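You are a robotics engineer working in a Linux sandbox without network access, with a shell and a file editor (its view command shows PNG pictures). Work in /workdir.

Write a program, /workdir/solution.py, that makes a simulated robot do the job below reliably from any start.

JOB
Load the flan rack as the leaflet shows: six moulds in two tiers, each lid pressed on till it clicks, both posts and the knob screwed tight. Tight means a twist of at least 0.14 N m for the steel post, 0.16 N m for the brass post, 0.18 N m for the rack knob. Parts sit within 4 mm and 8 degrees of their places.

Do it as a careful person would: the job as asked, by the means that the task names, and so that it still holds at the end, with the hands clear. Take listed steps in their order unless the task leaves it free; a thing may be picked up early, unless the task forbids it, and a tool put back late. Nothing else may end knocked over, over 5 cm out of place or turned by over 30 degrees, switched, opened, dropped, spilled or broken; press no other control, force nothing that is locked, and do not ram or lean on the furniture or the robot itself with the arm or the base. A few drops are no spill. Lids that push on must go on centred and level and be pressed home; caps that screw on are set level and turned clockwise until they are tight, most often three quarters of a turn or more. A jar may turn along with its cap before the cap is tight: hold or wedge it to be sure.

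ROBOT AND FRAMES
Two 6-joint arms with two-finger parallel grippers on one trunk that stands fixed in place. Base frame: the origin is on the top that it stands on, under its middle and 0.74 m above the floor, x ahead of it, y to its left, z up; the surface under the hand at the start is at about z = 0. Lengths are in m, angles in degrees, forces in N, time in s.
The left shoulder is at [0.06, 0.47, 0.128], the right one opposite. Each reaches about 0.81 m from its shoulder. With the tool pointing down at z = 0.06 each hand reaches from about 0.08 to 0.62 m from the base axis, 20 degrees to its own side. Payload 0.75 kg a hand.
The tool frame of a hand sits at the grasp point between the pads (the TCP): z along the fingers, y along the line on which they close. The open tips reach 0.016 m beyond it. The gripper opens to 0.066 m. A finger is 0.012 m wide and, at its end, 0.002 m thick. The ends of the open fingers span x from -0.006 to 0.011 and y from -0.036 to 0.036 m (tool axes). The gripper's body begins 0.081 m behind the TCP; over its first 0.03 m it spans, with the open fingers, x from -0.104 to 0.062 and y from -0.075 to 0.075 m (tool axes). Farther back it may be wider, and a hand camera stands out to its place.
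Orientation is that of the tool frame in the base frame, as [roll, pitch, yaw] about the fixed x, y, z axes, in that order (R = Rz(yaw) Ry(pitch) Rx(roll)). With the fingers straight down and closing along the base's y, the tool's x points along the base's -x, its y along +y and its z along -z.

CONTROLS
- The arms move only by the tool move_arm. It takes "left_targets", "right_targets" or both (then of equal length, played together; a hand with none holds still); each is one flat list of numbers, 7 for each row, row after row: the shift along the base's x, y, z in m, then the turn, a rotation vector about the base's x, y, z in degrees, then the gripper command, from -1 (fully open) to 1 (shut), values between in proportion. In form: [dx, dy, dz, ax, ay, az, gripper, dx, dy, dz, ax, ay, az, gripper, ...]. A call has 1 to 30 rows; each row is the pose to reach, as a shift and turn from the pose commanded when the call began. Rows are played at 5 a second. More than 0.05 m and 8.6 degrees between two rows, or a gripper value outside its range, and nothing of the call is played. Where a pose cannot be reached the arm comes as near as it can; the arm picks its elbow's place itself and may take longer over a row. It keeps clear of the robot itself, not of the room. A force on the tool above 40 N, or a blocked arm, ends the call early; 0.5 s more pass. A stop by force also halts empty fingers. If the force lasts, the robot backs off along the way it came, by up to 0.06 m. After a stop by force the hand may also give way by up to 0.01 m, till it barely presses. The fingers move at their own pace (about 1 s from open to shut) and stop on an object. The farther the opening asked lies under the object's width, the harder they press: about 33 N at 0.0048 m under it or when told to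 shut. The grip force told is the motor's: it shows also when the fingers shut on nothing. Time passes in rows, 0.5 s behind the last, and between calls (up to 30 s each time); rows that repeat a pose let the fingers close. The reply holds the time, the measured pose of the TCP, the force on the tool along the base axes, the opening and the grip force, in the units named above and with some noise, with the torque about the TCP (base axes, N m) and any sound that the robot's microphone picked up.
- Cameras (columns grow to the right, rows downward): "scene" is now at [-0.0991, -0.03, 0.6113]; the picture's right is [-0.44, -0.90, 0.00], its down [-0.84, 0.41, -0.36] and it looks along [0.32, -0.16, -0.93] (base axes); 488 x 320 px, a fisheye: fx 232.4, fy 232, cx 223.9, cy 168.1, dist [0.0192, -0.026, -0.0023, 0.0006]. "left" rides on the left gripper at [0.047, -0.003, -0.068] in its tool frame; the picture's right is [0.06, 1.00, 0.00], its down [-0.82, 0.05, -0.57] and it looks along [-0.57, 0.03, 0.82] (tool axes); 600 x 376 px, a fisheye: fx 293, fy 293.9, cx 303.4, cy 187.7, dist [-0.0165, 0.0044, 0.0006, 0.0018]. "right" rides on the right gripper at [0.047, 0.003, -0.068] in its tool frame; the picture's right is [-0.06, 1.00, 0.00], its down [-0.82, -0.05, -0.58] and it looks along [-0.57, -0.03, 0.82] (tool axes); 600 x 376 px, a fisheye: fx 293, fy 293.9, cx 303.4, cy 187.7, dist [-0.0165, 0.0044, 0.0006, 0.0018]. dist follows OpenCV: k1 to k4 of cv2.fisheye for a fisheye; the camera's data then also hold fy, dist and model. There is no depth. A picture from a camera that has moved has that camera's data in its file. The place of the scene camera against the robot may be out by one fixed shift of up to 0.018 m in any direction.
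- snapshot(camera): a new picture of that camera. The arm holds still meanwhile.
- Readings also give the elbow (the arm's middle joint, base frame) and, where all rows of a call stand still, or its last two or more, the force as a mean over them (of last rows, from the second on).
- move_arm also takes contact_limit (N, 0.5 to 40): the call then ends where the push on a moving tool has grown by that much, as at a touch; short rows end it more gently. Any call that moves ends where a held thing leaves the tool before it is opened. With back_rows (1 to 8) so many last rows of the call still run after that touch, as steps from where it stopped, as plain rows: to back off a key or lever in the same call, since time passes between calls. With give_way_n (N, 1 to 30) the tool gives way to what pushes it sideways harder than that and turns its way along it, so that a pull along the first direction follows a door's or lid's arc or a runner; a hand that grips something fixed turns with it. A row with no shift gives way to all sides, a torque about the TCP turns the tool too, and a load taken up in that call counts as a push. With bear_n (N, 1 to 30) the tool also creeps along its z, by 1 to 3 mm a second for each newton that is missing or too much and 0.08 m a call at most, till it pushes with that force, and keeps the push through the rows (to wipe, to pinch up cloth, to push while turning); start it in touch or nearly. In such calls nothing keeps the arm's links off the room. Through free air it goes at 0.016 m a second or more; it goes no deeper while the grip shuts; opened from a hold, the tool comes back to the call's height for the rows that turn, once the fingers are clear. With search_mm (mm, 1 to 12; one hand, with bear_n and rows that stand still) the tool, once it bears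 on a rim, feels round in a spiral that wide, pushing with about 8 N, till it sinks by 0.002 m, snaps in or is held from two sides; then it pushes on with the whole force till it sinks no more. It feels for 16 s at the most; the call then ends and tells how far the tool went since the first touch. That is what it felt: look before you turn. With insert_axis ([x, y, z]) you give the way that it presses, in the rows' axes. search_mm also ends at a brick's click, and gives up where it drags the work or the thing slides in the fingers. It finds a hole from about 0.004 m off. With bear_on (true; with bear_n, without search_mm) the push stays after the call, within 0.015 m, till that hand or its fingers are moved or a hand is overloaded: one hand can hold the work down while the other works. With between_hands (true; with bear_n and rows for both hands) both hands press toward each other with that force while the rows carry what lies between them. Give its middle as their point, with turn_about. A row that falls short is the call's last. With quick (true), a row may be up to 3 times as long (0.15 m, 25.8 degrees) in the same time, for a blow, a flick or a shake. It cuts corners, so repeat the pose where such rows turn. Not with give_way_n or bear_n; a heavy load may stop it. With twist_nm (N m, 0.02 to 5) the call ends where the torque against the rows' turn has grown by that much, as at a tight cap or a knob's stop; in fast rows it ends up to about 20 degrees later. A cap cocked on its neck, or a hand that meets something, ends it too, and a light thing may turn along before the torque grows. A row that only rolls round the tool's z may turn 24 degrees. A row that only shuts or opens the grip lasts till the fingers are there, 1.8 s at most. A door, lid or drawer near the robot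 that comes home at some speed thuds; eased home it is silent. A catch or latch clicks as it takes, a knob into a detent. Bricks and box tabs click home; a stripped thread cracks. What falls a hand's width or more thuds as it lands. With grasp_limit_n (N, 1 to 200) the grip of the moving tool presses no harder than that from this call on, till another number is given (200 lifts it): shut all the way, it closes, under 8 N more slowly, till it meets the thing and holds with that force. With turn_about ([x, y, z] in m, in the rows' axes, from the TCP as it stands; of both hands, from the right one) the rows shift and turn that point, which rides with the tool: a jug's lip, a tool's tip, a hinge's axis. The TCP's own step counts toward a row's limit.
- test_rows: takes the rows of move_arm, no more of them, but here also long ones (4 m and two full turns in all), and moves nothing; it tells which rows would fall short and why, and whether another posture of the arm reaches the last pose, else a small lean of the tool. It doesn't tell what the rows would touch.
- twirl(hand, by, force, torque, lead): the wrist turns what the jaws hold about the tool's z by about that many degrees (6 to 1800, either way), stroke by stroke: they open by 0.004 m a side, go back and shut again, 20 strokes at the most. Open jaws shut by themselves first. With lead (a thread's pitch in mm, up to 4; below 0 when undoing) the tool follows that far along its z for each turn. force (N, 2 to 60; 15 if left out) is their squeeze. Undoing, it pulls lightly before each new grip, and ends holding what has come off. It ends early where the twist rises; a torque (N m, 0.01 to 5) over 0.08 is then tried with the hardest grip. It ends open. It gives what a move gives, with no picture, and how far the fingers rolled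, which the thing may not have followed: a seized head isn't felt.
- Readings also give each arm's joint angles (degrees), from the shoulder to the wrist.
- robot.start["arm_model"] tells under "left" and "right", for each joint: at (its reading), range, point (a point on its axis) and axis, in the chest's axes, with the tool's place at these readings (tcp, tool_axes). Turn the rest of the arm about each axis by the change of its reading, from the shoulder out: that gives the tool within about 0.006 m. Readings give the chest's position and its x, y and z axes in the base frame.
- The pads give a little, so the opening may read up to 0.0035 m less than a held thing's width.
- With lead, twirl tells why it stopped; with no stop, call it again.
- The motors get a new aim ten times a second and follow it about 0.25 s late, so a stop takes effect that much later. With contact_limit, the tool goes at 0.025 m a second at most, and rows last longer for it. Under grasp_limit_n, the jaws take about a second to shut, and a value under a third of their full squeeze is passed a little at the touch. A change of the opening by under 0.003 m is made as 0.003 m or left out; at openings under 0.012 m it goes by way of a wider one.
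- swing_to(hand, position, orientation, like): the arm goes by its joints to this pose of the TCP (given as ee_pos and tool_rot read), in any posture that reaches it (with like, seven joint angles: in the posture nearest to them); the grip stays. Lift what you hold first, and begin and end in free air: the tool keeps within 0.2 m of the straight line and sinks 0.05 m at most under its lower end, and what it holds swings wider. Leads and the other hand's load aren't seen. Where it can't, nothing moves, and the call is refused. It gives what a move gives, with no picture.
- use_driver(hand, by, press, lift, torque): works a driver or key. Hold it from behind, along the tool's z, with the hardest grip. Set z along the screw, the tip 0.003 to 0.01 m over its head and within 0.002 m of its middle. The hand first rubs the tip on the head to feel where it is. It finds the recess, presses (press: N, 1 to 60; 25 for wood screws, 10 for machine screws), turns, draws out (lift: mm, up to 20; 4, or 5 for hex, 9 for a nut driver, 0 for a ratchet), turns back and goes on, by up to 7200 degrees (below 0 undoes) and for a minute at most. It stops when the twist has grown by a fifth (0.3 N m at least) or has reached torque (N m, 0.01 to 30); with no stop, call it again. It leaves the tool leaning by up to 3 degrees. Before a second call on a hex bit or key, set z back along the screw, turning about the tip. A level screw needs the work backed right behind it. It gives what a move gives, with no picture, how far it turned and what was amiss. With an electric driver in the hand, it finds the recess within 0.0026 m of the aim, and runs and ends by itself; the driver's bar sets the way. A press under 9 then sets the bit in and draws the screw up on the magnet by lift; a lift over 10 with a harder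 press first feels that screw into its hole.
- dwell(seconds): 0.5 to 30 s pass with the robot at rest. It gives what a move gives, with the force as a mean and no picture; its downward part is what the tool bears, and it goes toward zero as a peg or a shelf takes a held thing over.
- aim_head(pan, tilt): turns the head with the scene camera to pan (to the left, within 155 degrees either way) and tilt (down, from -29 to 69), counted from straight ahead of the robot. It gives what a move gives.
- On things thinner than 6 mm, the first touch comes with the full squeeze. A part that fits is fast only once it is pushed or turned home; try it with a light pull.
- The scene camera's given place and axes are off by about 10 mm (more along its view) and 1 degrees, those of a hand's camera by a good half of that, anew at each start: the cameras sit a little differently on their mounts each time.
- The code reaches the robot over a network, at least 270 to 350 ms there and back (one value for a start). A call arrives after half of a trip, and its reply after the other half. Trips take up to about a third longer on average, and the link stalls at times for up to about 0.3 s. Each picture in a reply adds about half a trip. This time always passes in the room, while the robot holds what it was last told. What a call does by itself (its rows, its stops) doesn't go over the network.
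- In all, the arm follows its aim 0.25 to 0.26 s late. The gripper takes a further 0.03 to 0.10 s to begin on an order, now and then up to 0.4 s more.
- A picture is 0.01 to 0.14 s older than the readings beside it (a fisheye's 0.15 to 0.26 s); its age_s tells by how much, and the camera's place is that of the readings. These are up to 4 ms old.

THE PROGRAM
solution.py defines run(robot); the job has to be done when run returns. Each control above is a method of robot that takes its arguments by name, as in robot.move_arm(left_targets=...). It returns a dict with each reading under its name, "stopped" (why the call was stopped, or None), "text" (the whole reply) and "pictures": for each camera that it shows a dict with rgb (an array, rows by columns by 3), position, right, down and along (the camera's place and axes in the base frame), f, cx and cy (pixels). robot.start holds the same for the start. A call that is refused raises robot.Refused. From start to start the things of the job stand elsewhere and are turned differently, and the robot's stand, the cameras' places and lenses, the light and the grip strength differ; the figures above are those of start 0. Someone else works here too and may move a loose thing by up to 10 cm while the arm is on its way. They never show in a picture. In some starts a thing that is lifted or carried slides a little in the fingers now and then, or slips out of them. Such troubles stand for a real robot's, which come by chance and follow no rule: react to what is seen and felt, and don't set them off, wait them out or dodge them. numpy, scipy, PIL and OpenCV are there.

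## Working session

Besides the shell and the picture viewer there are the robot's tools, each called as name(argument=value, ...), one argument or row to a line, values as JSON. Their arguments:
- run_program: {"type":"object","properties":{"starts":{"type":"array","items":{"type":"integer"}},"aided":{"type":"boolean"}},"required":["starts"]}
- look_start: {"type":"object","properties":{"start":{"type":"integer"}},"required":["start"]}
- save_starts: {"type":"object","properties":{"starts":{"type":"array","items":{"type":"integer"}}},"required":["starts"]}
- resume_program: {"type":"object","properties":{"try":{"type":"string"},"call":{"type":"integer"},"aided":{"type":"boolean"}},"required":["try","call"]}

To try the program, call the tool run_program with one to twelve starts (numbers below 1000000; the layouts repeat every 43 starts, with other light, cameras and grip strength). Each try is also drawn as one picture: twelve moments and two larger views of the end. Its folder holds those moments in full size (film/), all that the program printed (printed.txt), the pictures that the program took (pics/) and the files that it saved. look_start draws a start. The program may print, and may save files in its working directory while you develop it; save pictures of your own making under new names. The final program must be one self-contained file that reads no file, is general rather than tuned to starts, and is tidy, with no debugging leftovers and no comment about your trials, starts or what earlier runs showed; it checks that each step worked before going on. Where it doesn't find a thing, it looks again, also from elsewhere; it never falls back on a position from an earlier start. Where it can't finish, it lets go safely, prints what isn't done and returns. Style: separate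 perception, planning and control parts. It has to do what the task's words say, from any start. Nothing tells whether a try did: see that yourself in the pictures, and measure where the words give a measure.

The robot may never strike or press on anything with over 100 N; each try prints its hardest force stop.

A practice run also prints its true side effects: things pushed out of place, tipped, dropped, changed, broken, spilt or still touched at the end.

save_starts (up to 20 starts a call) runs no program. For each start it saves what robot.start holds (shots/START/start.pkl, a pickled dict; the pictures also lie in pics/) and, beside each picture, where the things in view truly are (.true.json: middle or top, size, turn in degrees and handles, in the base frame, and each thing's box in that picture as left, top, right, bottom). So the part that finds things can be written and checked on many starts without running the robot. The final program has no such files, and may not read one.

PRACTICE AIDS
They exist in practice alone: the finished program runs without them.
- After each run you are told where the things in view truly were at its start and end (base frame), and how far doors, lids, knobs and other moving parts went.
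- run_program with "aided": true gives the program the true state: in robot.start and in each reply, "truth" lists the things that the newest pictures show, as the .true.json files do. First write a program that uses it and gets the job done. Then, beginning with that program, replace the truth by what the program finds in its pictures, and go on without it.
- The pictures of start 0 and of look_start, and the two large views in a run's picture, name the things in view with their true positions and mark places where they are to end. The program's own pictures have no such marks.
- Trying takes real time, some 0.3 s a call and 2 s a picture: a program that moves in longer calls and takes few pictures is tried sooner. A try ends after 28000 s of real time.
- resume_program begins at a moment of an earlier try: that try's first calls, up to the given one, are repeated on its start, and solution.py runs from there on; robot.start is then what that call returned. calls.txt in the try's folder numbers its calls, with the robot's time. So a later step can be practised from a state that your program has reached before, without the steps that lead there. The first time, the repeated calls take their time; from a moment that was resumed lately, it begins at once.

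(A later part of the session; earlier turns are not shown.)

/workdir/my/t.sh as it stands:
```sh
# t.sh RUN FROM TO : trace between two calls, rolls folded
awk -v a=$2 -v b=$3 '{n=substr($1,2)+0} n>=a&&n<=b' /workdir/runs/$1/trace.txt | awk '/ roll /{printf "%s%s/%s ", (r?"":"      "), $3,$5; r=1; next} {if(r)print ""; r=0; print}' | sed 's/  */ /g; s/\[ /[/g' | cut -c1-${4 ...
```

View /workdir/runs/029_start49/film.png

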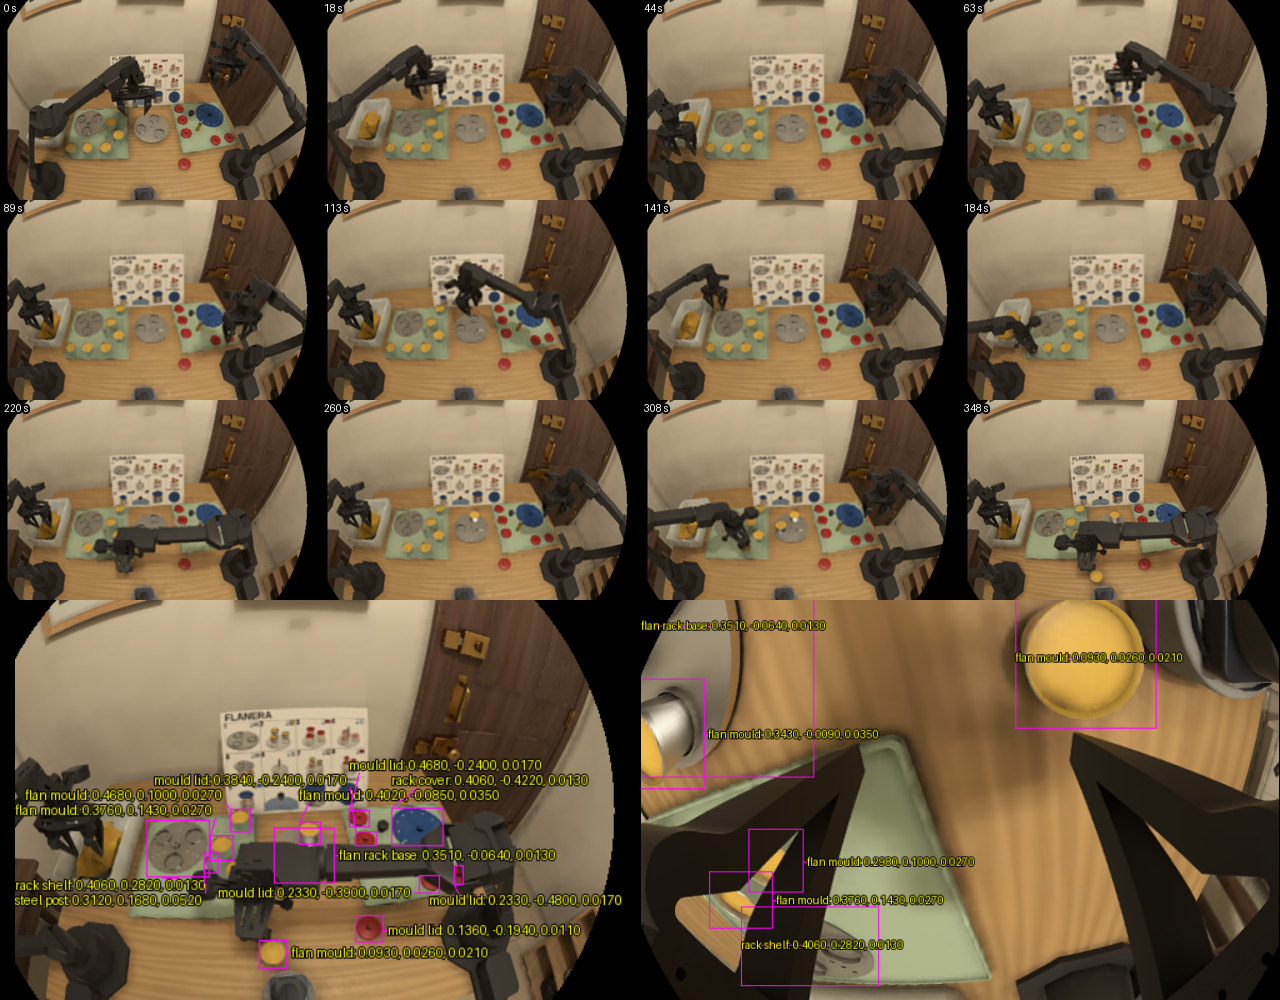

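```bash
cd /workdir && sh my/t.sh 029_start46 255 434 220
```

```text
#256 sight_rack rack shot 256 sup 0.64 106 d [0.7 0.4 -0.5] [-0.3 -0.3 -0.4]
#256 sight lid shot 256 sup 0.82 82 d [0.2 -0.1 -0.8] [-0.5 -0.2 -0. ]
#256 placed true [330. -39.] z 51.0 tilt 0 yaw -68.0 r 55.5 ang -1.0 dyaw -71.0 base [379. -65.] 3.0
#256 === t 525 cpu 38 put on a steel post 11
#256 choose left steel post at [314. 166. 6.] lean 0 yaw -50 cost 0 spot [216. -26.] seat [382.6 -63.4 13.9]
#259 sight steel post shot 259 sup 0.67 73 d [0.3 0.7 -0.3] [0.2 -0.1 -0. ]
#261 sight steel post shot 261 sup 0.68 75 d [0. 0. 0.2] [0.2 0.1 -0. ]
#262 settle n 0 [0.2 0.1] z 48.27 tilt [0.1 0. ] elbow 99
#265 settle n 2 [0.3 -0.3] z -1.30 tilt [-0.5 -0.4] elbow 104
#267 shut gap 18.10 N 33.00
#268 took left steel post at [314.3 168.7 5.9] lean 0 yaw -50 cost 0 true [311. 167.] z 10.0 tilt 1 yaw -94.0
#269 > move_arm stopped in row 10 (left hand): the held thing left the tool; the commanded pose is now the measured one
#269 !! Trouble: the left arm was stopped: stopped in row 10 (left hand): the held thing left the tool; the commanded pose is now the measured one.
#312 sight_rack rack shot 300 sup 0.60 255 d [1.7 -0.4 -1.3] [-0.2 -0.3 -0.2]
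#312 sight_rack rack shot 304 sup 0.68 283 d [1.3 -1.6 0.2] [-0.2 -0.1 -0.1]
#312 sight_rack rack shot 281 sup 0.67 265 d [-0.9 -0.8 -0.8] [0.6 0.2 0.5]
#312 stock cover [410. -422. 6.]; shelf [412. 282. 6.]; mould [234. 338. 6.]; mould [472. 100. 6.]; mould [224. 156. 6.]; lid [474. -240. 6.]; lid [302. -240. 6.]; lid [234. -480. 6.]; brass post [314. -308. 6.]; knob [4
#312 === t 645 cpu 55 put on a steel post 11
#312 choose right steel post at [244. 24. 0.] lean 0 yaw 70 cost 38 spot None seat [383.9 -64.9 14.2]
#314 sight_rack rack shot 314 sup 0.62 134 d [-1.1 1.5 -0.2] [0.1 -0.2 0.3]
#314 preview seat shift [0. 0. 0.]
#316 sight steel post shot 316 sup 0.32 32 d [-2.6 -2.8 4.3] [0. -0. 0.]
#316 search_fallen steel post shot 316 sup 0.53 69 d [7.3 59.7 14. ] [83.3 -10. -1.1]
#316 refound [245.3 38.4 4.5] axis [-13. -98.6 10.6] q [69.8 36.5 52. -1. 91.7 -0.7] true [242. 33.] z -10.0 tilt 106 yaw 146.0
#316 === t 670 cpu 64 put on a steel post 11
#316 choose left steel post at [251.3 83.7 14. ] lean 58 yaw -98 cost 5 spot [6. 176.] seat [382.7 -63.4 14. ]
#319 sight steel post shot 319 sup 0.43 51 d [0.5 -5. -2.2] [1.2 -0.2 -0.1]
#319 search_fallen steel post shot 319 sup 0.62 77 d [6.8 39.3 14.5] [93.3 -11.5 -1.8]
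#319 refound [245.5 32.2 9.5] axis [-14.3 -98.7 -7. ] q [73.7 49.2 44. -14.1 109.9 -28.5] true [242. 33.] z -10.0 tilt 106 yaw 146.0
#319 !! Trouble: the steel post is out of reach.
#360 sight_rack rack shot 348 sup 0.62 276 d [2. -0.5 -1.7] [0.4 -0. -0.2]
#360 sight_rack rack shot 342 sup 0.68 219 d [2. -1.8 -0.3] [-0.4 -0. 0.4]
#360 sight_rack rack shot 329 sup 0.67 315 d [-0.1 -0.9 -2.4] [0.9 0.5 0.8]
#360 stock cover [410. -424. 6.]; shelf [412. 282. 6.]; mould [234. 338. 6.]; mould [470. 100. 6.]; mould [222. 158. 6.]; lid [304. -240. 6.]; lid [474. -240. 6.]; lid [236. -480. 6.]; brass post [314. -306. 6.]; knob [4
#360 === t 789 cpu 90 put on a steel post 11
#360 choose right steel post at [244. 24. 0.] lean 0 yaw 70 cost 37 spot None seat [382.7 -64.5 11.6]
#362 sight_rack rack shot 362 sup 0.65 144 d [-0.2 1. 2.5] [-1. -0.5 -0.7]
#362 preview seat shift [0. 0. 0.]
#364 sight steel post shot 364 sup 0.29 30 d [-4. -2.5 0.8] [0. 0.3 -0. ]
#364 search_fallen steel post shot 364 sup 0.48 58 d [6.6 60.3 13. ] [87.2 -9.7 -0.5]
#364 refound [245.3 38.6 3.5] axis [-11.6 -99.2 3.9] q [69.7 36.2 52.2 -0.8 91.8 -0.5] true [242. 33.] z -10.0 tilt 106 yaw 146.0
#364 === t 814 cpu 99 put on a steel post 11
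#364 choose right steel post at [250.6 84.3 13. ] lean 50 yaw 83 cost 97 spot [138. -216.] seat [382.5 -63.3 14.1]
#367 sight steel post shot 367 sup 0.31 40 d [3.5 5.9 0.8] [0.4 -0.1 -0.4]
#367 search_fallen steel post shot 367 sup 0.44 57 d [11.2 72.7 11. ] [91.1 -10.2 -0.6]
#367 !! Trouble: the steel post is not where it was seen.
#411 sight_rack rack shot 399 sup 0.62 278 d [2.4 -0.7 -2.5] [0.2 -0.1 -0.3]
#411 sight_rack rack shot 380 sup 0.66 294 d [-0.5 -1.1 -1.7] [0.8 0.6 0.4]
#411 sight_rack rack shot 376 sup 0.70 277 d [1.5 -2.6 -5.1] [0.1 0.4 0.5]
#411 stock cover [410. -424. 6.]; shelf [412. 282. 6.]; mould [234. 338. 6.]; mould [470. 100. 6.]; mould [224. 156. 6.]; lid [472. -240. 6.]; lid [302. -240. 6.]; lid [236. -480. 6.]; brass post [314. -306. 6.]; knob [4
#411 === t 934 cpu 122 put on a steel post 11
#411 choose right steel post at [242. 18. 0.] lean 0 yaw 70 cost 37 spot None seat [382.2 -64.6 12.4]
#413 sight_rack rack shot 413 sup 0.66 143 d [0.6 1. 1.6] [-0.7 -0.7 -0.4]
#413 preview seat shift [0. 0. 0.]
#415 sight steel post shot 415 sup 0.24 24 d [-3.8 -5.1 -4.4] [0. -0.2 0. ]
#415 search_fallen steel post shot 415 sup 0.49 64 d [9.3 65.7 14. ] [84.1 -13.1 1.5]
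#415 refound [245. 38.3 4.6] axis [-13.8 -98.7 8.6] q [70. 35.1 54.4 -1. 91.2 -0.3] true [242. 33.] z -10.0 tilt 106 yaw 146.0
#415 === t 957 cpu 130 put on a steel post 11
#415 choose left steel post at [251.3 83.7 14. ] lean 58 yaw -98 cost 205 spot [-18. 212.] seat [382.6 -63.3 13.9]
#418 sight steel post shot 418 sup 0.47 55 d [-0.6 -4.7 -2.4] [1.6 -0.2 1.2]
#418 search_fallen steel post shot 418 sup 0.49 61 d [5.8 41. 10. ] [90.9 -10. -0.7]
#418 refound [245.3 33.3 2.1] axis [-11.8 -99.1 5.8] q [74.1 50.1 43.2 -14.7 111. -28.3] true [242. 33.] z -10.0 tilt 106 yaw 146.0
#420 sight steel post shot 420 sup 0.50 59 d [0.3 0.7 3. ] [1.4 -0.2 -0.1]
#420 refound [245.5 34. 5.1] axis [-12. -99.2 3.4] q [74.2 53.6 42.4 -14.8 110.9 -27.3] true [242. 33.] z -10.0 tilt 106 yaw 146.0
#422 settle n 1 [1.6 -0.2] z 23.83 tilt [-0.1 0. ] elbow 41
#424 settle n 1 [0.2 0.2] z -1.49 tilt [-0.3 -0.2] elbow 44
#426 shut gap 18.10 N 32.80
#427 took left steel post at [251. 79.7 14.6] lean 58 yaw -97 cost 218 true [241. 31.] z 51.0 tilt 107 yaw 145.0
#430 sight_held steel post shot 430 sup 0.61 64 d [-1.6 9.4 2.1] [17.9 2.9 0.1]
#430 !! Trouble: the left arm cannot reach there.
#431 > move_arm left hand out of reach, approached as far as the arm can: row 11 (row 11: the arm would meet the robot's body; short by 0.003 m and 0.0 degrees)
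#432 sight_held steel post shot 432 sup 0.56 60 d [-0.3 1. 0.2] [1.2 0.4 0. ]
#432 !! Trouble: the left arm cannot reach there.
#434 !! Trouble: the left arm cannot reach there.
#434 Traceback (most recent call last):
#434 end t 1014 cpu 139
```

View /workdir/runs/029_start46/film.png

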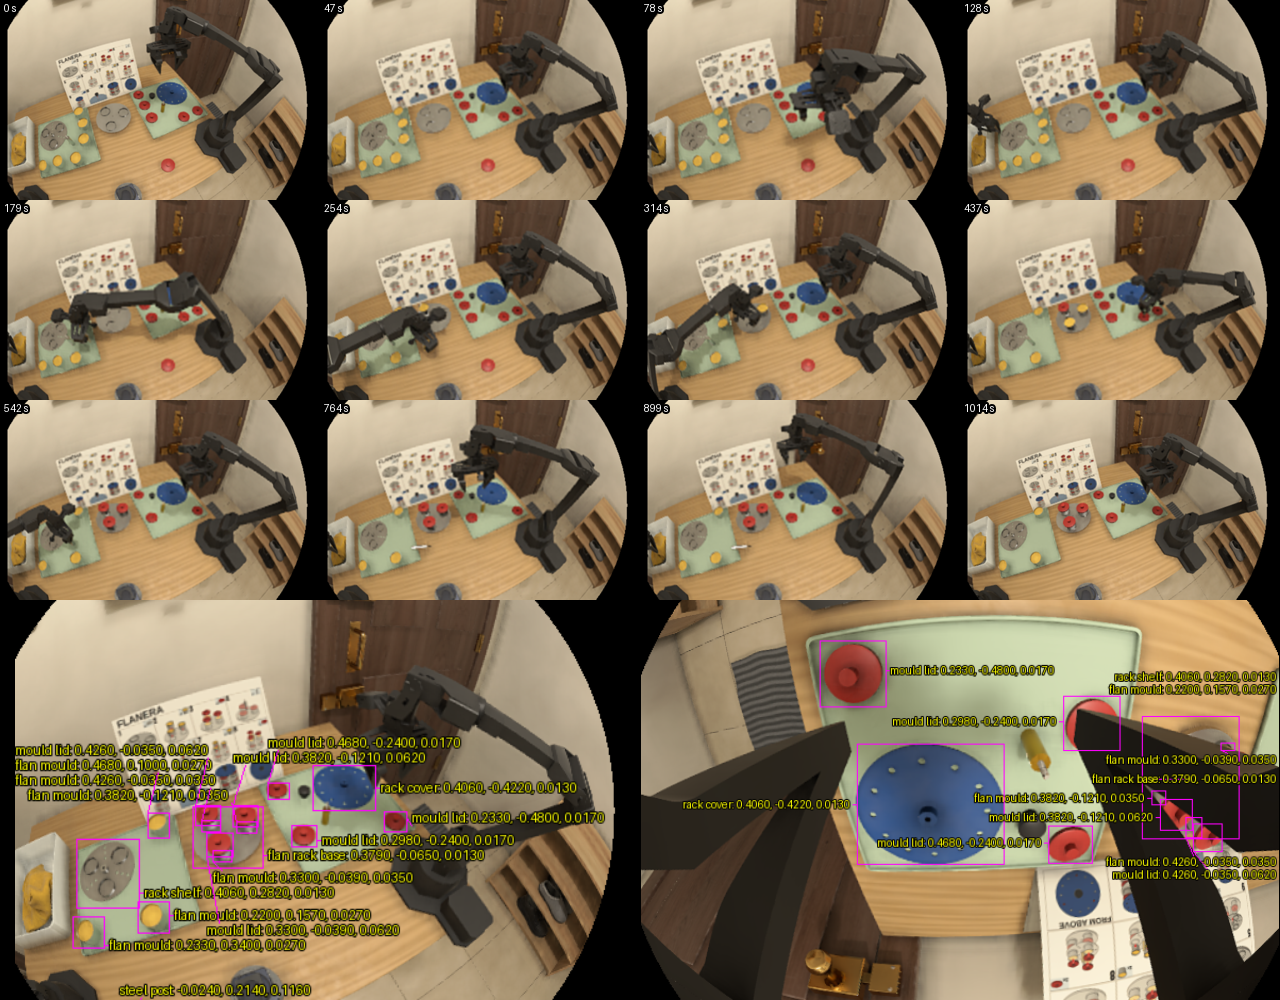

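```bash
cd /workdir && cat src/d_search.py
```

```text
# ======================================================================================
# Perception: locating a part whose place is roughly known
# ======================================================================================
def edge_contrast(picture, edges, frames):
    """For each of many trial frames, how much of an edge shows at each model point (0 to 1)."""
    local = inverse(picture.pose) @ frames
    at = picture.pixels(edges.points @ local[:, :3, :3].transpose(0, 2, 1) + local[:, None, :3, 3])
    middle = local[len(local) // 2]
    along, outward = (picture.pixels(apply(middle, edges.points + 1e-4 * way))
                      - picture.pixels(apply(middle, edges.points)) for way in (edges.along, edges.outward))
    normal = along[:, ::-1] * [1, -1] / (np.linalg.norm(along, axis=1)[:, None] + 1e-12)
    normal *= np.where((outward * normal).sum(1) < 0, -1.5, 1.5)[:, None]
    image = picture.softened(edges.channel)
    outside, inside = picture.sample(image, at + normal), picture.sample(image, at - normal)
    slope = (outside - inside) / 3
    if edges.channel == 'colour':
        slope = np.linalg.norm(slope, axis=-1) / ((outside + inside).mean(-1) / 2 + 10)
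    slope = slope * edges.sign if edges.sign else np.abs(slope)
    return np.tanh(np.maximum(slope, 0) / (2 * edges.strength)) * picture.shows(at)


def frame_scores(picture, model, frames, blockers=()):
    """How well the model's edges show in each of the trial frames, which lie near the middle one."""
    middle, eye = frames[len(frames) // 2], picture.pose[:3, 3]
    scores = np.zeros(len(frames))
    for edges in model(apply(inverse(middle), eye)):
        edges = only(edges, ~behind(eye, apply(middle, edges.points), blockers))
        if len(edges.points):
            scores += edge_contrast(picture, edges, frames).sum(1)
    return scores


def best_frame(picture, model, frames, blockers=()):
    return frames[frame_scores(picture, model, frames, blockers).argmax()]


def shifted_frames(frame, *ranges):
    """The frame at every point of a grid of shifts along the base's axes."""
    shifts = np.stack(np.meshgrid(*ranges, indexing='ij'), -1).reshape(-1, 3)
    frames = np.tile(frame, (len(shifts), 1, 1))
    frames[:, :3, 3] += shifts
    return frames


def locate(picture, model, guess, sigma, blockers=(), reaches=(4, 3, 2, 2)):
    eye = picture.pose[:3, 3]
    return fit_edges(picture, model, guess, sigma, reaches, lambda points: behind(eye, points, blockers))


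def best_fit(fits):
    return max(fits, key=lambda fit: fit.support)


def fullest_fit(fits):
    """The best of fits that differ in how much of the part they have in view."""
    return max(fits, key=lambda fit: fit.support * fit.matches)


def with_pattern(picture, kind, frame, sigma, blockers=(), reaches=(4, 3, 2, 2)):
    """Locate a plate whose middle is known, turning it so that its rings and holes lie on those in the picture."""
    guesses = []
    for middle in span(kind.period / 2, 15 * DEG)[1:]:
        frames = np.array([turned(frame, middle + yaw) for yaw in span(7.5 * DEG, 0.75 * DEG)])
        scores = frame_scores(picture, kind.edges, frames, blockers)
        guesses.append((scores.max() - scores.mean(), frames[scores.argmax()]))
    guesses.sort(key=lambda guess: -guess[0])
    fit = best_fit(locate(picture, kind.edges, guess, sigma, blockers, reaches) for _, guess in guesses[:2])
    turn = yaw_of(inverse(frame) @ fit.pose)
    return fit._replace(pose=turned(fit.pose, wrap(turn, kind.period) - turn))


def sight(picture, kind, guess, blockers=(), tilt=0.4 * DEG):
    """Locate a part that stands or lies within a few millimetres of the guess."""
    flat, model = span(6 * MM, MM), kind.outline(guess)
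    guess = best_frame(picture, model, shifted_frames(guess, flat, flat, span(4.5 * MM, 1.5 * MM)), blockers)
    sigma = sigmas(3 * MM, 2 * MM, tilt, 3 * DEG if kind.period or lies(guess) else 1e-6)
    if kind.period:
        return with_pattern(picture, kind, guess, sigma, blockers)
    return locate(picture, model, guess, sigma, blockers)


def fallen_poses(kind, place):
    """The ways in which a dropped part comes to rest on this place: on its side, propped up, or on top of others."""
    def resting(tilt, way):
        turn, foot = rot(tilt * heading(way + np.pi / 2)), kind.solids[0][0] * np.sin(tilt)
        return pose(place + foot * UP - turn[:, 2] * [1, 1, 0] * kind.height / 2, turn)

    if kind.prone:
        return [resting(kind.prone, way) for way in np.arange(0, 360, 4) * DEG]
    return ([resting(tilt * DEG, way) for tilt in range(4, 29, 4) for way in np.arange(0, 2 * np.pi, 4.5 / tilt)]
            + [upright(place + height * UP) for height in np.arange(0, 50, 4) * MM])


def stud_shows(picture, kind, blockers, frame):
    """How far a thin bar shows where the stud of a lying post belongs; below 0 if that place looks bare."""
    eye = picture.pose[:3, 3]
    side = np.cross(frame[:3, 2], eye - frame[:3, 3])
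    axis = apply(frame, np.linspace(kind.bears + 5 * MM, kind.height - 3 * MM, 10)[:, None] * UP)
    pixels = picture.project(axis + np.reshape([9, -9, -1.5, 0, 1.5], (-1, 1, 1)) * MM * side / np.linalg.norm(side))
    colours = picture.sample(picture.softened('colour'), pixels)
    contrast = np.linalg.norm(colours[:2, None] - colours[2:], axis=-1).min(0).max(0) / (colours.mean() + 10)
    seen = picture.shows(pixels).all(0) & ~behind(eye, axis, [*blockers, (frame, *kind.solids[0])])
    return (np.tanh(contrast / 0.2) - 0.5) @ seen


def search_fallen(picture, kind, place, blockers=()):
    """Locate a part that has fallen near this place on the ground."""
    def likeliest(frame):
        frames = shifted_frames(frame, flat, flat, [0])
        scores = frame_scores(picture, kind.outline(frame), frames, blockers)
        return scores.max(), frames[scores.argmax()]

    flat, sigma = span(42 * MM, 2 * MM), sigmas(3 * MM, (3 if kind.prone else 10) * MM, 4 * DEG, 3 * DEG)
    guesses = [max(map(likeliest, alike), key=lambda guess: guess[0])[1]
               for alike in np.array_split(fallen_poses(kind, place), 24)]
    fit = fullest_fit(locate(picture, kind.outline(guess), guess, sigma, blockers, (6, 4, 3, 2, 2)) for guess in guesses)
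    if kind in (STEEL, BRASS):
        ways = fit.pose, fit.pose @ pose(kind.bears * UP, rot([0, np.pi, 0]))
        return fit._replace(pose=max(ways, key=partial(stud_shows, picture, kind, blockers)))
    return with_pattern(picture, kind, fit.pose, sigmas(MM, MM, DEG, 3 * DEG), blockers) if kind.period else fit


def slipped_holds(hold, tips):
    """The hold slid along the pads by every small amount, and tipped between them by each of these angles."""
    slips = np.array(list(product(span(10 * MM, MM), span(12 * MM, MM), tips)))
    pads = TIP - [0, 0, 6 * MM]
    changes = np.tile(np.eye(4), (len(slips), 1, 1))
    changes[:, :3, :3] = Rotation.from_rotvec(slips[:, 2:] * [0, 1, 0]).as_matrix()
    changes[:, :3, 3] = pads - changes[:, :3, :3] @ pads + slips[:, [0, 0, 1]] * [1, 0, 1]
    return changes @ hold


def sight_held(picture, kind, tool, hold):
    """Locate a part in the fingers. That it has slid, tipped or turned is believed only if it shows clearly."""
    def refined(guess, reaches):
        return locate(picture, kind.held_edges, guess, sigmas(2 * MM, 2 * MM, 2 * DEG), reaches=reaches)

    fit = refined(tool @ hold, (6, 4, 3, 2, 2))
    guesses = [best_frame(picture, kind.held_edges, tool @ slipped_holds(hold, middle + span(3 * DEG, 1.5 * DEG)))
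               for middle in span(15 * DEG, 7.5 * DEG)]
    slipped = best_fit(refined(guess, (4, 3, 2, 2)) for guess in guesses)
    if slipped.support > fit.support + (0.12 if fit.support > 0.5 else 0):
        fit = slipped
    return with_pattern(picture, kind, fit.pose, sigmas(MM, MM, 0.5 * DEG, 3 * DEG)) if kind.period else fit


def sight_rack(picture, rack, blockers=(), guess=None):
    """Locate the base by all that shows of the rack."""
    guess, flat = rack.level_pose() if guess is None else guess, span(9.6 * MM, 1.2 * MM)
    guess = best_frame(picture, rack.edges, shifted_frames(guess, flat, flat, [0]), blockers)
    return locate(picture, rack.edges, guess, sigmas(4 * MM, 3 * MM, 0.5 * DEG, 3 * DEG), blockers, (8, 4, 3, 2, 2))


def search_rack(picture, rack, blockers):
    """Locate the base of a rack that may have been pushed aside and turned."""
    fit = sight_rack(picture, rack, blockers)
    if fit.support > 0.6:
        return fit
    flat = span(0.11, 3 * MM)
    guess = best_frame(picture, rack.edges, shifted_frames(rack.level_pose(), flat, flat, [0]))
    guess = best_frame(picture, rack.edges, np.array([turned(guess, yaw) for yaw in span(58 * DEG, 2 * DEG)]))
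    return best_fit([fit, sight_rack(picture, rack, blockers, guess)])


# ======================================================================================
# Perception: searching the table
# ======================================================================================
class Grid:
    """Places on the table, rows along x and columns along y."""

    STEP = 2 * MM

    def __init__(self, low, high):
        xs, ys = (np.arange(a, b, self.STEP) for a, b in zip(low[:2], high))
        self.points = np.stack(np.meshgrid(xs, ys, [0.0], indexing='ij'), -1)[:, :, 0]
        self.shape = self.points.shape[:2]

    def distances(self, centre):
        return np.hypot(self.points[..., 0] - centre[0], self.points[..., 1] - centre[1])

    def view(self, picture, channel, height):
        """The picture redrawn on the level plane at this height, and where it shows that plane."""
        pixels, eye = picture.project(self.points + height * UP), picture.pose[:3, 3]
        steep = self.distances(eye) < 1.7 * (eye[2] - height)
        return picture.sample(picture.channel(channel), pixels), picture.shows(pixels) & steep


TABLE = Grid((-0.1, -0.7), (0.72, 0.7))

# From above, each part shows discs (heights, radii in mm) that differ from what lies around them
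# in one of the ways listed. A flan is yellow, or else bleached by a highlight. A place that has
# less of the look than least is not taken for the part.
Look = namedtuple('Look', 'contrasts heights inside outside least', defaults=[0.35])
LOOKS = {
    RINGED: Look({'yellow': -0.15}, [5], 80, 100),
    BASE: Look({'yellow': -0.15}, [14], 80, 100),
    SHELF: Look({'yellow': -0.15}, [2], 80, 100),
    COVER: Look({'warm': -0.6}, [2], 80, 100),
    MOULD: Look({'yellow': 0.3, 'shade': 0.5}, [41], 20, 32, 0.37),
    LID: Look({'red': 0.6}, [5], 24, 36),
    KNOB: Look({'lively': -0.8}, [22], 10, 24),
    STEEL: Look({'yellow': -0.12}, [69], 4, 16, 0.55),
    BRASS: Look({'yellow': 0.25}, [12, 32, 52], 3, 17, 0.55),
}
# A part that is not clearly seen standing is looked for lying, and then less strictly.
SECOND_LOOKS = [
    (BRASS, Look({'yellow': 0.25}, [10], 3, 38, 0.55)),
    (MOULD, Look({'yellow': -0.12}, [35], 11, 38, 0.5)),
    (STEEL, Look({'yellow': -0.12}, [12], 3, 42, 0.55)),
    (STEEL, LOOKS[STEEL]._replace(least=0.35)),
]


def likeness(pictures, look, grid, level=TRAY_FLOOR / 2):
    """For each place, how much of this look it has (up to 1). Steep views count most."""
    total, weight = np.zeros((2,) + grid.shape, np.float32)
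    pad = int(look.outside * MM / grid.STEP) + 2

    def samples(image, angle):
        """The padded image inside and outside the disc, on two opposite sides."""
        corners = [pad + np.round(radius * MM / grid.STEP * heading(angle + half)[:2]).astype(int)
                   for half in (0, np.pi) for radius in (look.inside, look.outside)]
        return [image[row:row + grid.shape[0], column:column + grid.shape[1]] for row, column in corners]

    def excess(image, angle):
        a, beside_a, b, beside_b = samples(image, angle)
        return np.minimum(a - beside_a, b - beside_b)

    for picture, height in product(pictures, look.heights):
        views = [grid.view(picture, channel, level + height * MM) for channel in look.contrasts]
        images = [np.pad(cv2.GaussianBlur(values, (0, 0), 1.1) / contrast, pad)
                  for (values, _), contrast in zip(views, look.contrasts.values())]
        seen, eye = np.pad(views[0][1], pad), picture.pose[:3, 3]
        steepness = (1 + (grid.distances(eye) / (eye[2] - level)) ** 2) ** -2
        for angle in np.arange(8) * np.pi / 8:
            counts = steepness * np.all(samples(seen, angle), axis=0)
            total += counts * np.tanh(np.max([excess(image, angle) for image in images], axis=0))
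            weight += counts
    return total / (weight + 1.5 * len(look.heights))


def peaks(score, grid, spacing, count, least):
    """The best places on a score map, at least spacing apart."""
    score, found = score.copy(), []
    while len(found) < count and score.max() > least:
        found.append(grid.points[np.unravel_index(score.argmax(), grid.shape)])
        score[grid.distances(found[-1]) < spacing] = least
    return found


def likeliest_place(picture, kind, near, within):
    """The place near the given one that looks most like such a part, or None."""
    half = within + LOOKS[kind].outside * MM
    grid = Grid(near - half, near + half)
    places = peaks(likeness([picture], LOOKS[kind], grid, near[2]) * (grid.distances(near) < within), grid, 0, 1, 0.15)
    return places[0] + near[2] * UP if places else None


def sight_loose(picture, thing, within, blockers, tilt):
    """Locate a loose part that may have moved by so much since it was seen; if at all, it may also have fallen."""
    kind, guess = thing.kind, thing.pose
    if tilt_of(guess) > DEG:
        tilt = max(tilt, 2 * DEG)
    elif within:
        place = likeliest_place(picture, kind, thing.position, within)
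        guess = guess if place is None else upright(place, yaw_of(guess))
    fit = sight(picture, kind, guess, blockers, tilt)
    if within and (fit.support < 0.5 or lies(guess)):
        fallen = search_fallen(picture, kind, thing.extent[0], blockers)
        if fallen.support > max(fit.support + 0.1, 0.45) and fallen.matches > 30:
            return fallen
    return fit


def sight_plate(picture, kind, near):
    """Locate a plate from a rough place, with a camera whose tilt may be off."""
    def rim(eye):
        return kind.edges(eye)[:1]

    def found_from(place):
        guess = best_frame(picture, rim, shifted_frames(upright(place), *[span(12 * MM, 2 * MM)] * 3))
        guess = locate(picture, rim, guess, sigmas(10 * MM, 10 * MM, 4 * DEG), reaches=(8, 6, 4, 3)).pose
        return with_pattern(picture, kind, guess, sigmas(10 * MM, 10 * MM, 4 * DEG, 4 * DEG), reaches=(6, 4, 3, 2, 2))

    likeliest = likeliest_place(picture, kind, near, 0.07)
    fit = found_from(near if likeliest is None else likeliest)
    return fit if fit.support > 0.6 else best_fit([fit, found_from(near)])


def best_sighting(pictures, place, sighting):
    """The best fit that sighting(picture) gives in those pictures that show most around the place."""
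    around = place + 70 * MM * heading(np.arange(24) * 15 * DEG)
    pictures = sorted(pictures, key=lambda picture: flat_distance(picture.pose[:3, 3], place)
                      - picture.shows(picture.project(around)).mean())
    return fullest_fit(map(sighting, pictures[:3]))


def find_plates(pictures):
    """Rough places of the base and the shelf: the two ringed plates, the base nearer the middle."""
    fits, around = [], 50 * MM * heading(np.arange(12) * 30 * DEG)
    for picture in pictures:
        for place in peaks(likeness([picture], LOOKS[RINGED], TABLE), TABLE, 0.15, 3, 0.35):
            is_blue = np.median(picture.sample(picture.channel('warm'), picture.project(place + around))) < -0.15
            if not is_blue:
                fits.append(sight_plate(picture, RINGED, place + TRAY_FLOOR * UP))
    places = []
    for fit in sorted(fits, key=lambda fit: -fit.support):
        if fit.support > 0.5 and all(flat_distance(fit.pose[:3, 3], place) > 0.15 for place in places):
            places.append(fit.pose[:3, 3] * [1, 1, 0])
    if len(places) < 2:
        raise Trouble('the base and the shelf are not both in view')
    return sorted(places[:2], key=lambda place: abs(place[1]))


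def hide_things(pictures, things):
    around = heading(np.arange(24) * 15 * DEG)
    for picture, (frame, radius, low, high) in product(pictures, solids_of(things)):
        rims = np.vstack([(radius + 3 * MM) * around + height * UP for height in (low, high)])
        hull = cv2.convexHull(picture.project(apply(frame, rims)).round().astype(np.int32))
        cv2.fillConvexPoly(picture.hidden, hull, 1)


def depth_in(mask):
    return cv2.distanceTransform(mask.astype(np.uint8), cv2.DIST_L2, 5) * Grid.STEP


def grown(mask, distance):
    """The mask widened by this distance; narrowed if it is negative."""
    return depth_in(~mask) <= distance if distance > 0 else depth_in(mask) > -distance


class Ground:
    """What covers the table: bare wood, trays, or something foreign that has to be kept clear of."""

    def __init__(self, pictures, things):
        seen_by, floor_by, tray_by = np.zeros((3,) + TABLE.shape)
        for camera in {picture.camera for picture in pictures}:
            views = [(*TABLE.view(picture, 'yellow', 3 * MM), TABLE.view(picture, 'red', 3 * MM)[0])
                     for picture in pictures if picture.camera == camera]
            colours = np.vstack([np.c_[yellow[seen], red[seen]] for yellow, seen, red in views])
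            wood = np.median(colours[(colours[:, 0] > 0.38) & (colours[:, 1] > 0.14)], axis=0)
            for yellow, seen, red in views:
                floor = seen & (cv2.blur(yellow, (3, 3)) > wood[0] - 0.2)
                seen_by += seen
                floor_by += floor
                tray_by += floor & (cv2.blur(red, (3, 3)) < wood[1] - 0.17)
        floor = floor_by > 0.4 * seen_by
        tray = floor & (tray_by > 0.5 * floor_by)
        covered = [TABLE.distances(thing.position) < thing.kind.radius + 10 * MM for thing in things]
        labels = cv2.connectedComponents(grown(np.any([floor] + covered, axis=0), -6 * MM).astype(np.uint8))[1]
        self.table = grown(grown(labels == 1 + np.bincount(labels.ravel())[1:].argmax(), 31 * MM), -25 * MM)
        self.tray = grown(grown(tray, -4 * MM), 4 * MM) & self.table
        self.wood = floor & self.table & ~tray
        self.foreign = grown(grown((seen_by > 0) & ~self.table, -10 * MM), 10 * MM)

    def level(self, place, radius):
        """The height of what a part stands on, judged by what lies around it."""
        around = np.abs(TABLE.distances(place) - radius - 15 * MM) < 5 * MM
        return TRAY_FLOOR if self.tray[around].sum() > self.wood[around].sum() else 0.0


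def take_stock(pictures, known, shoulders, missed):
    """Find the ground, and roughly where those loose parts are that are not yet known.

    missed lists things that a closer look has not borne out; their places count less.
    """
    hide_things(pictures, known)
    free = TABLE.distances((0, 0)) > TRUNK_RADIUS + 20 * MM
    for shoulder in shoulders:
        free &= TABLE.distances(shoulder) > MOUNT_RADIUS
    found, ground = [], None
    for kind, look in [(kind, LOOKS[kind]) for kind in STOCK] + SECOND_LOOKS:
        if kind.twist:
            ground = ground or Ground(pictures, known + found)
            free &= grown(ground.table, -look.outside * MM / 2)
        count = STOCK[kind] - sum(thing.kind is kind for thing in known + found)
        if not count:
            continue
        misses = sum(TABLE.distances(thing.extent[0]) < 35 * MM for thing in missed if thing.kind is kind)
        score = likeness(pictures, look, TABLE) * free * 0.75 ** misses
        things = [Thing(kind, upright(place + TRAY_FLOOR / 2 * UP))
                  for place in peaks(score, TABLE, 1.8 * kind.radius, count, look.least)]
        for thing in things if kind.period else ():
            fit = best_sighting(pictures, thing.position, partial(sight_plate, kind=kind, near=thing.position))
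            thing.pose = turned(thing.pose, yaw_of(fit.pose))
        hide_things(pictures, things)
        found += things
    for thing in found:
        thing.pose[2, 3] = ground.level(thing.position, thing.kind.radius)
    return ground, found


# ======================================================================================
# Perception: the errors in the arms' readings
# ======================================================================================
def solve_calibration(kin, mount, sightings, height):
    """Joint offsets and camera mount that make several sightings of one plate agree.

    A sighting is the joints' readings and the camera's pose in the plate's frame. Also gives
    the plate's pose.
    """
    first = kin.forward(sightings[0][0]) @ mount @ inverse(sightings[0][1])
    plate = upright([*first[:2, 3], height], yaw_of(first))
    aligned = []
    for q, camera in sightings:
        turn = yaw_of(kin.forward(q) @ mount @ inverse(camera)) - yaw_of(plate)
        aligned.append((q, upright((0, 0, 0), turn - wrap(turn, BASE.period)) @ camera))
    noise = sigmas(0.3 * MM, 0.3 * MM, 0.1 * DEG, 0.1 * DEG)
    prior = np.r_[np.array([0.6, 0.6, 0.6, 2, 2, 2]) * DEG, [0.2 * MM] * 3, np.array([0.15, 0.4, 0.15]) * DEG,
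                  sigmas(30 * MM, MM, 1e-5, 1)]

    def misses(scaled):
        x = scaled * prior
        return np.concatenate([step_between(kin.forward(q + x[:6]) @ nudged(mount, x[6:12]),
                                            nudged(plate, x[12:]) @ camera) / noise
                               for q, camera in aligned] + [scaled])

    result = least_squares(misses, np.zeros(18))
    if np.sqrt(np.mean(result.fun ** 2)) > 2.5:
        raise Trouble('the views of a plate do not agree')
    x = result.x * prior
    return x[:6], nudged(mount, x[6:12]), nudged(plate, x[12:])


def shoulder_errors(shoulders, sightings):
    """The turn of each arm about its shoulder that brings their sightings of the base together."""
    slopes = np.array([[*np.cross(UP, seen[:3, 3] - shoulder)[:2], 1] for shoulder, seen in zip(shoulders, sightings)])
    miss = np.r_[(sightings[1] - sightings[0])[:2, 3], wrap(yaw_of(sightings[1]) - yaw_of(sightings[0]), BASE.period)]
    noise = np.array([2 * MM, 2 * MM, 0.6 * DEG])
    system = np.vstack([slopes.T * [1, -1] / noise[:, None], np.eye(2) / (1.5 * DEG)])
    return np.linalg.lstsq(system, np.r_[miss / noise, 0, 0], rcond=None)[0]
```

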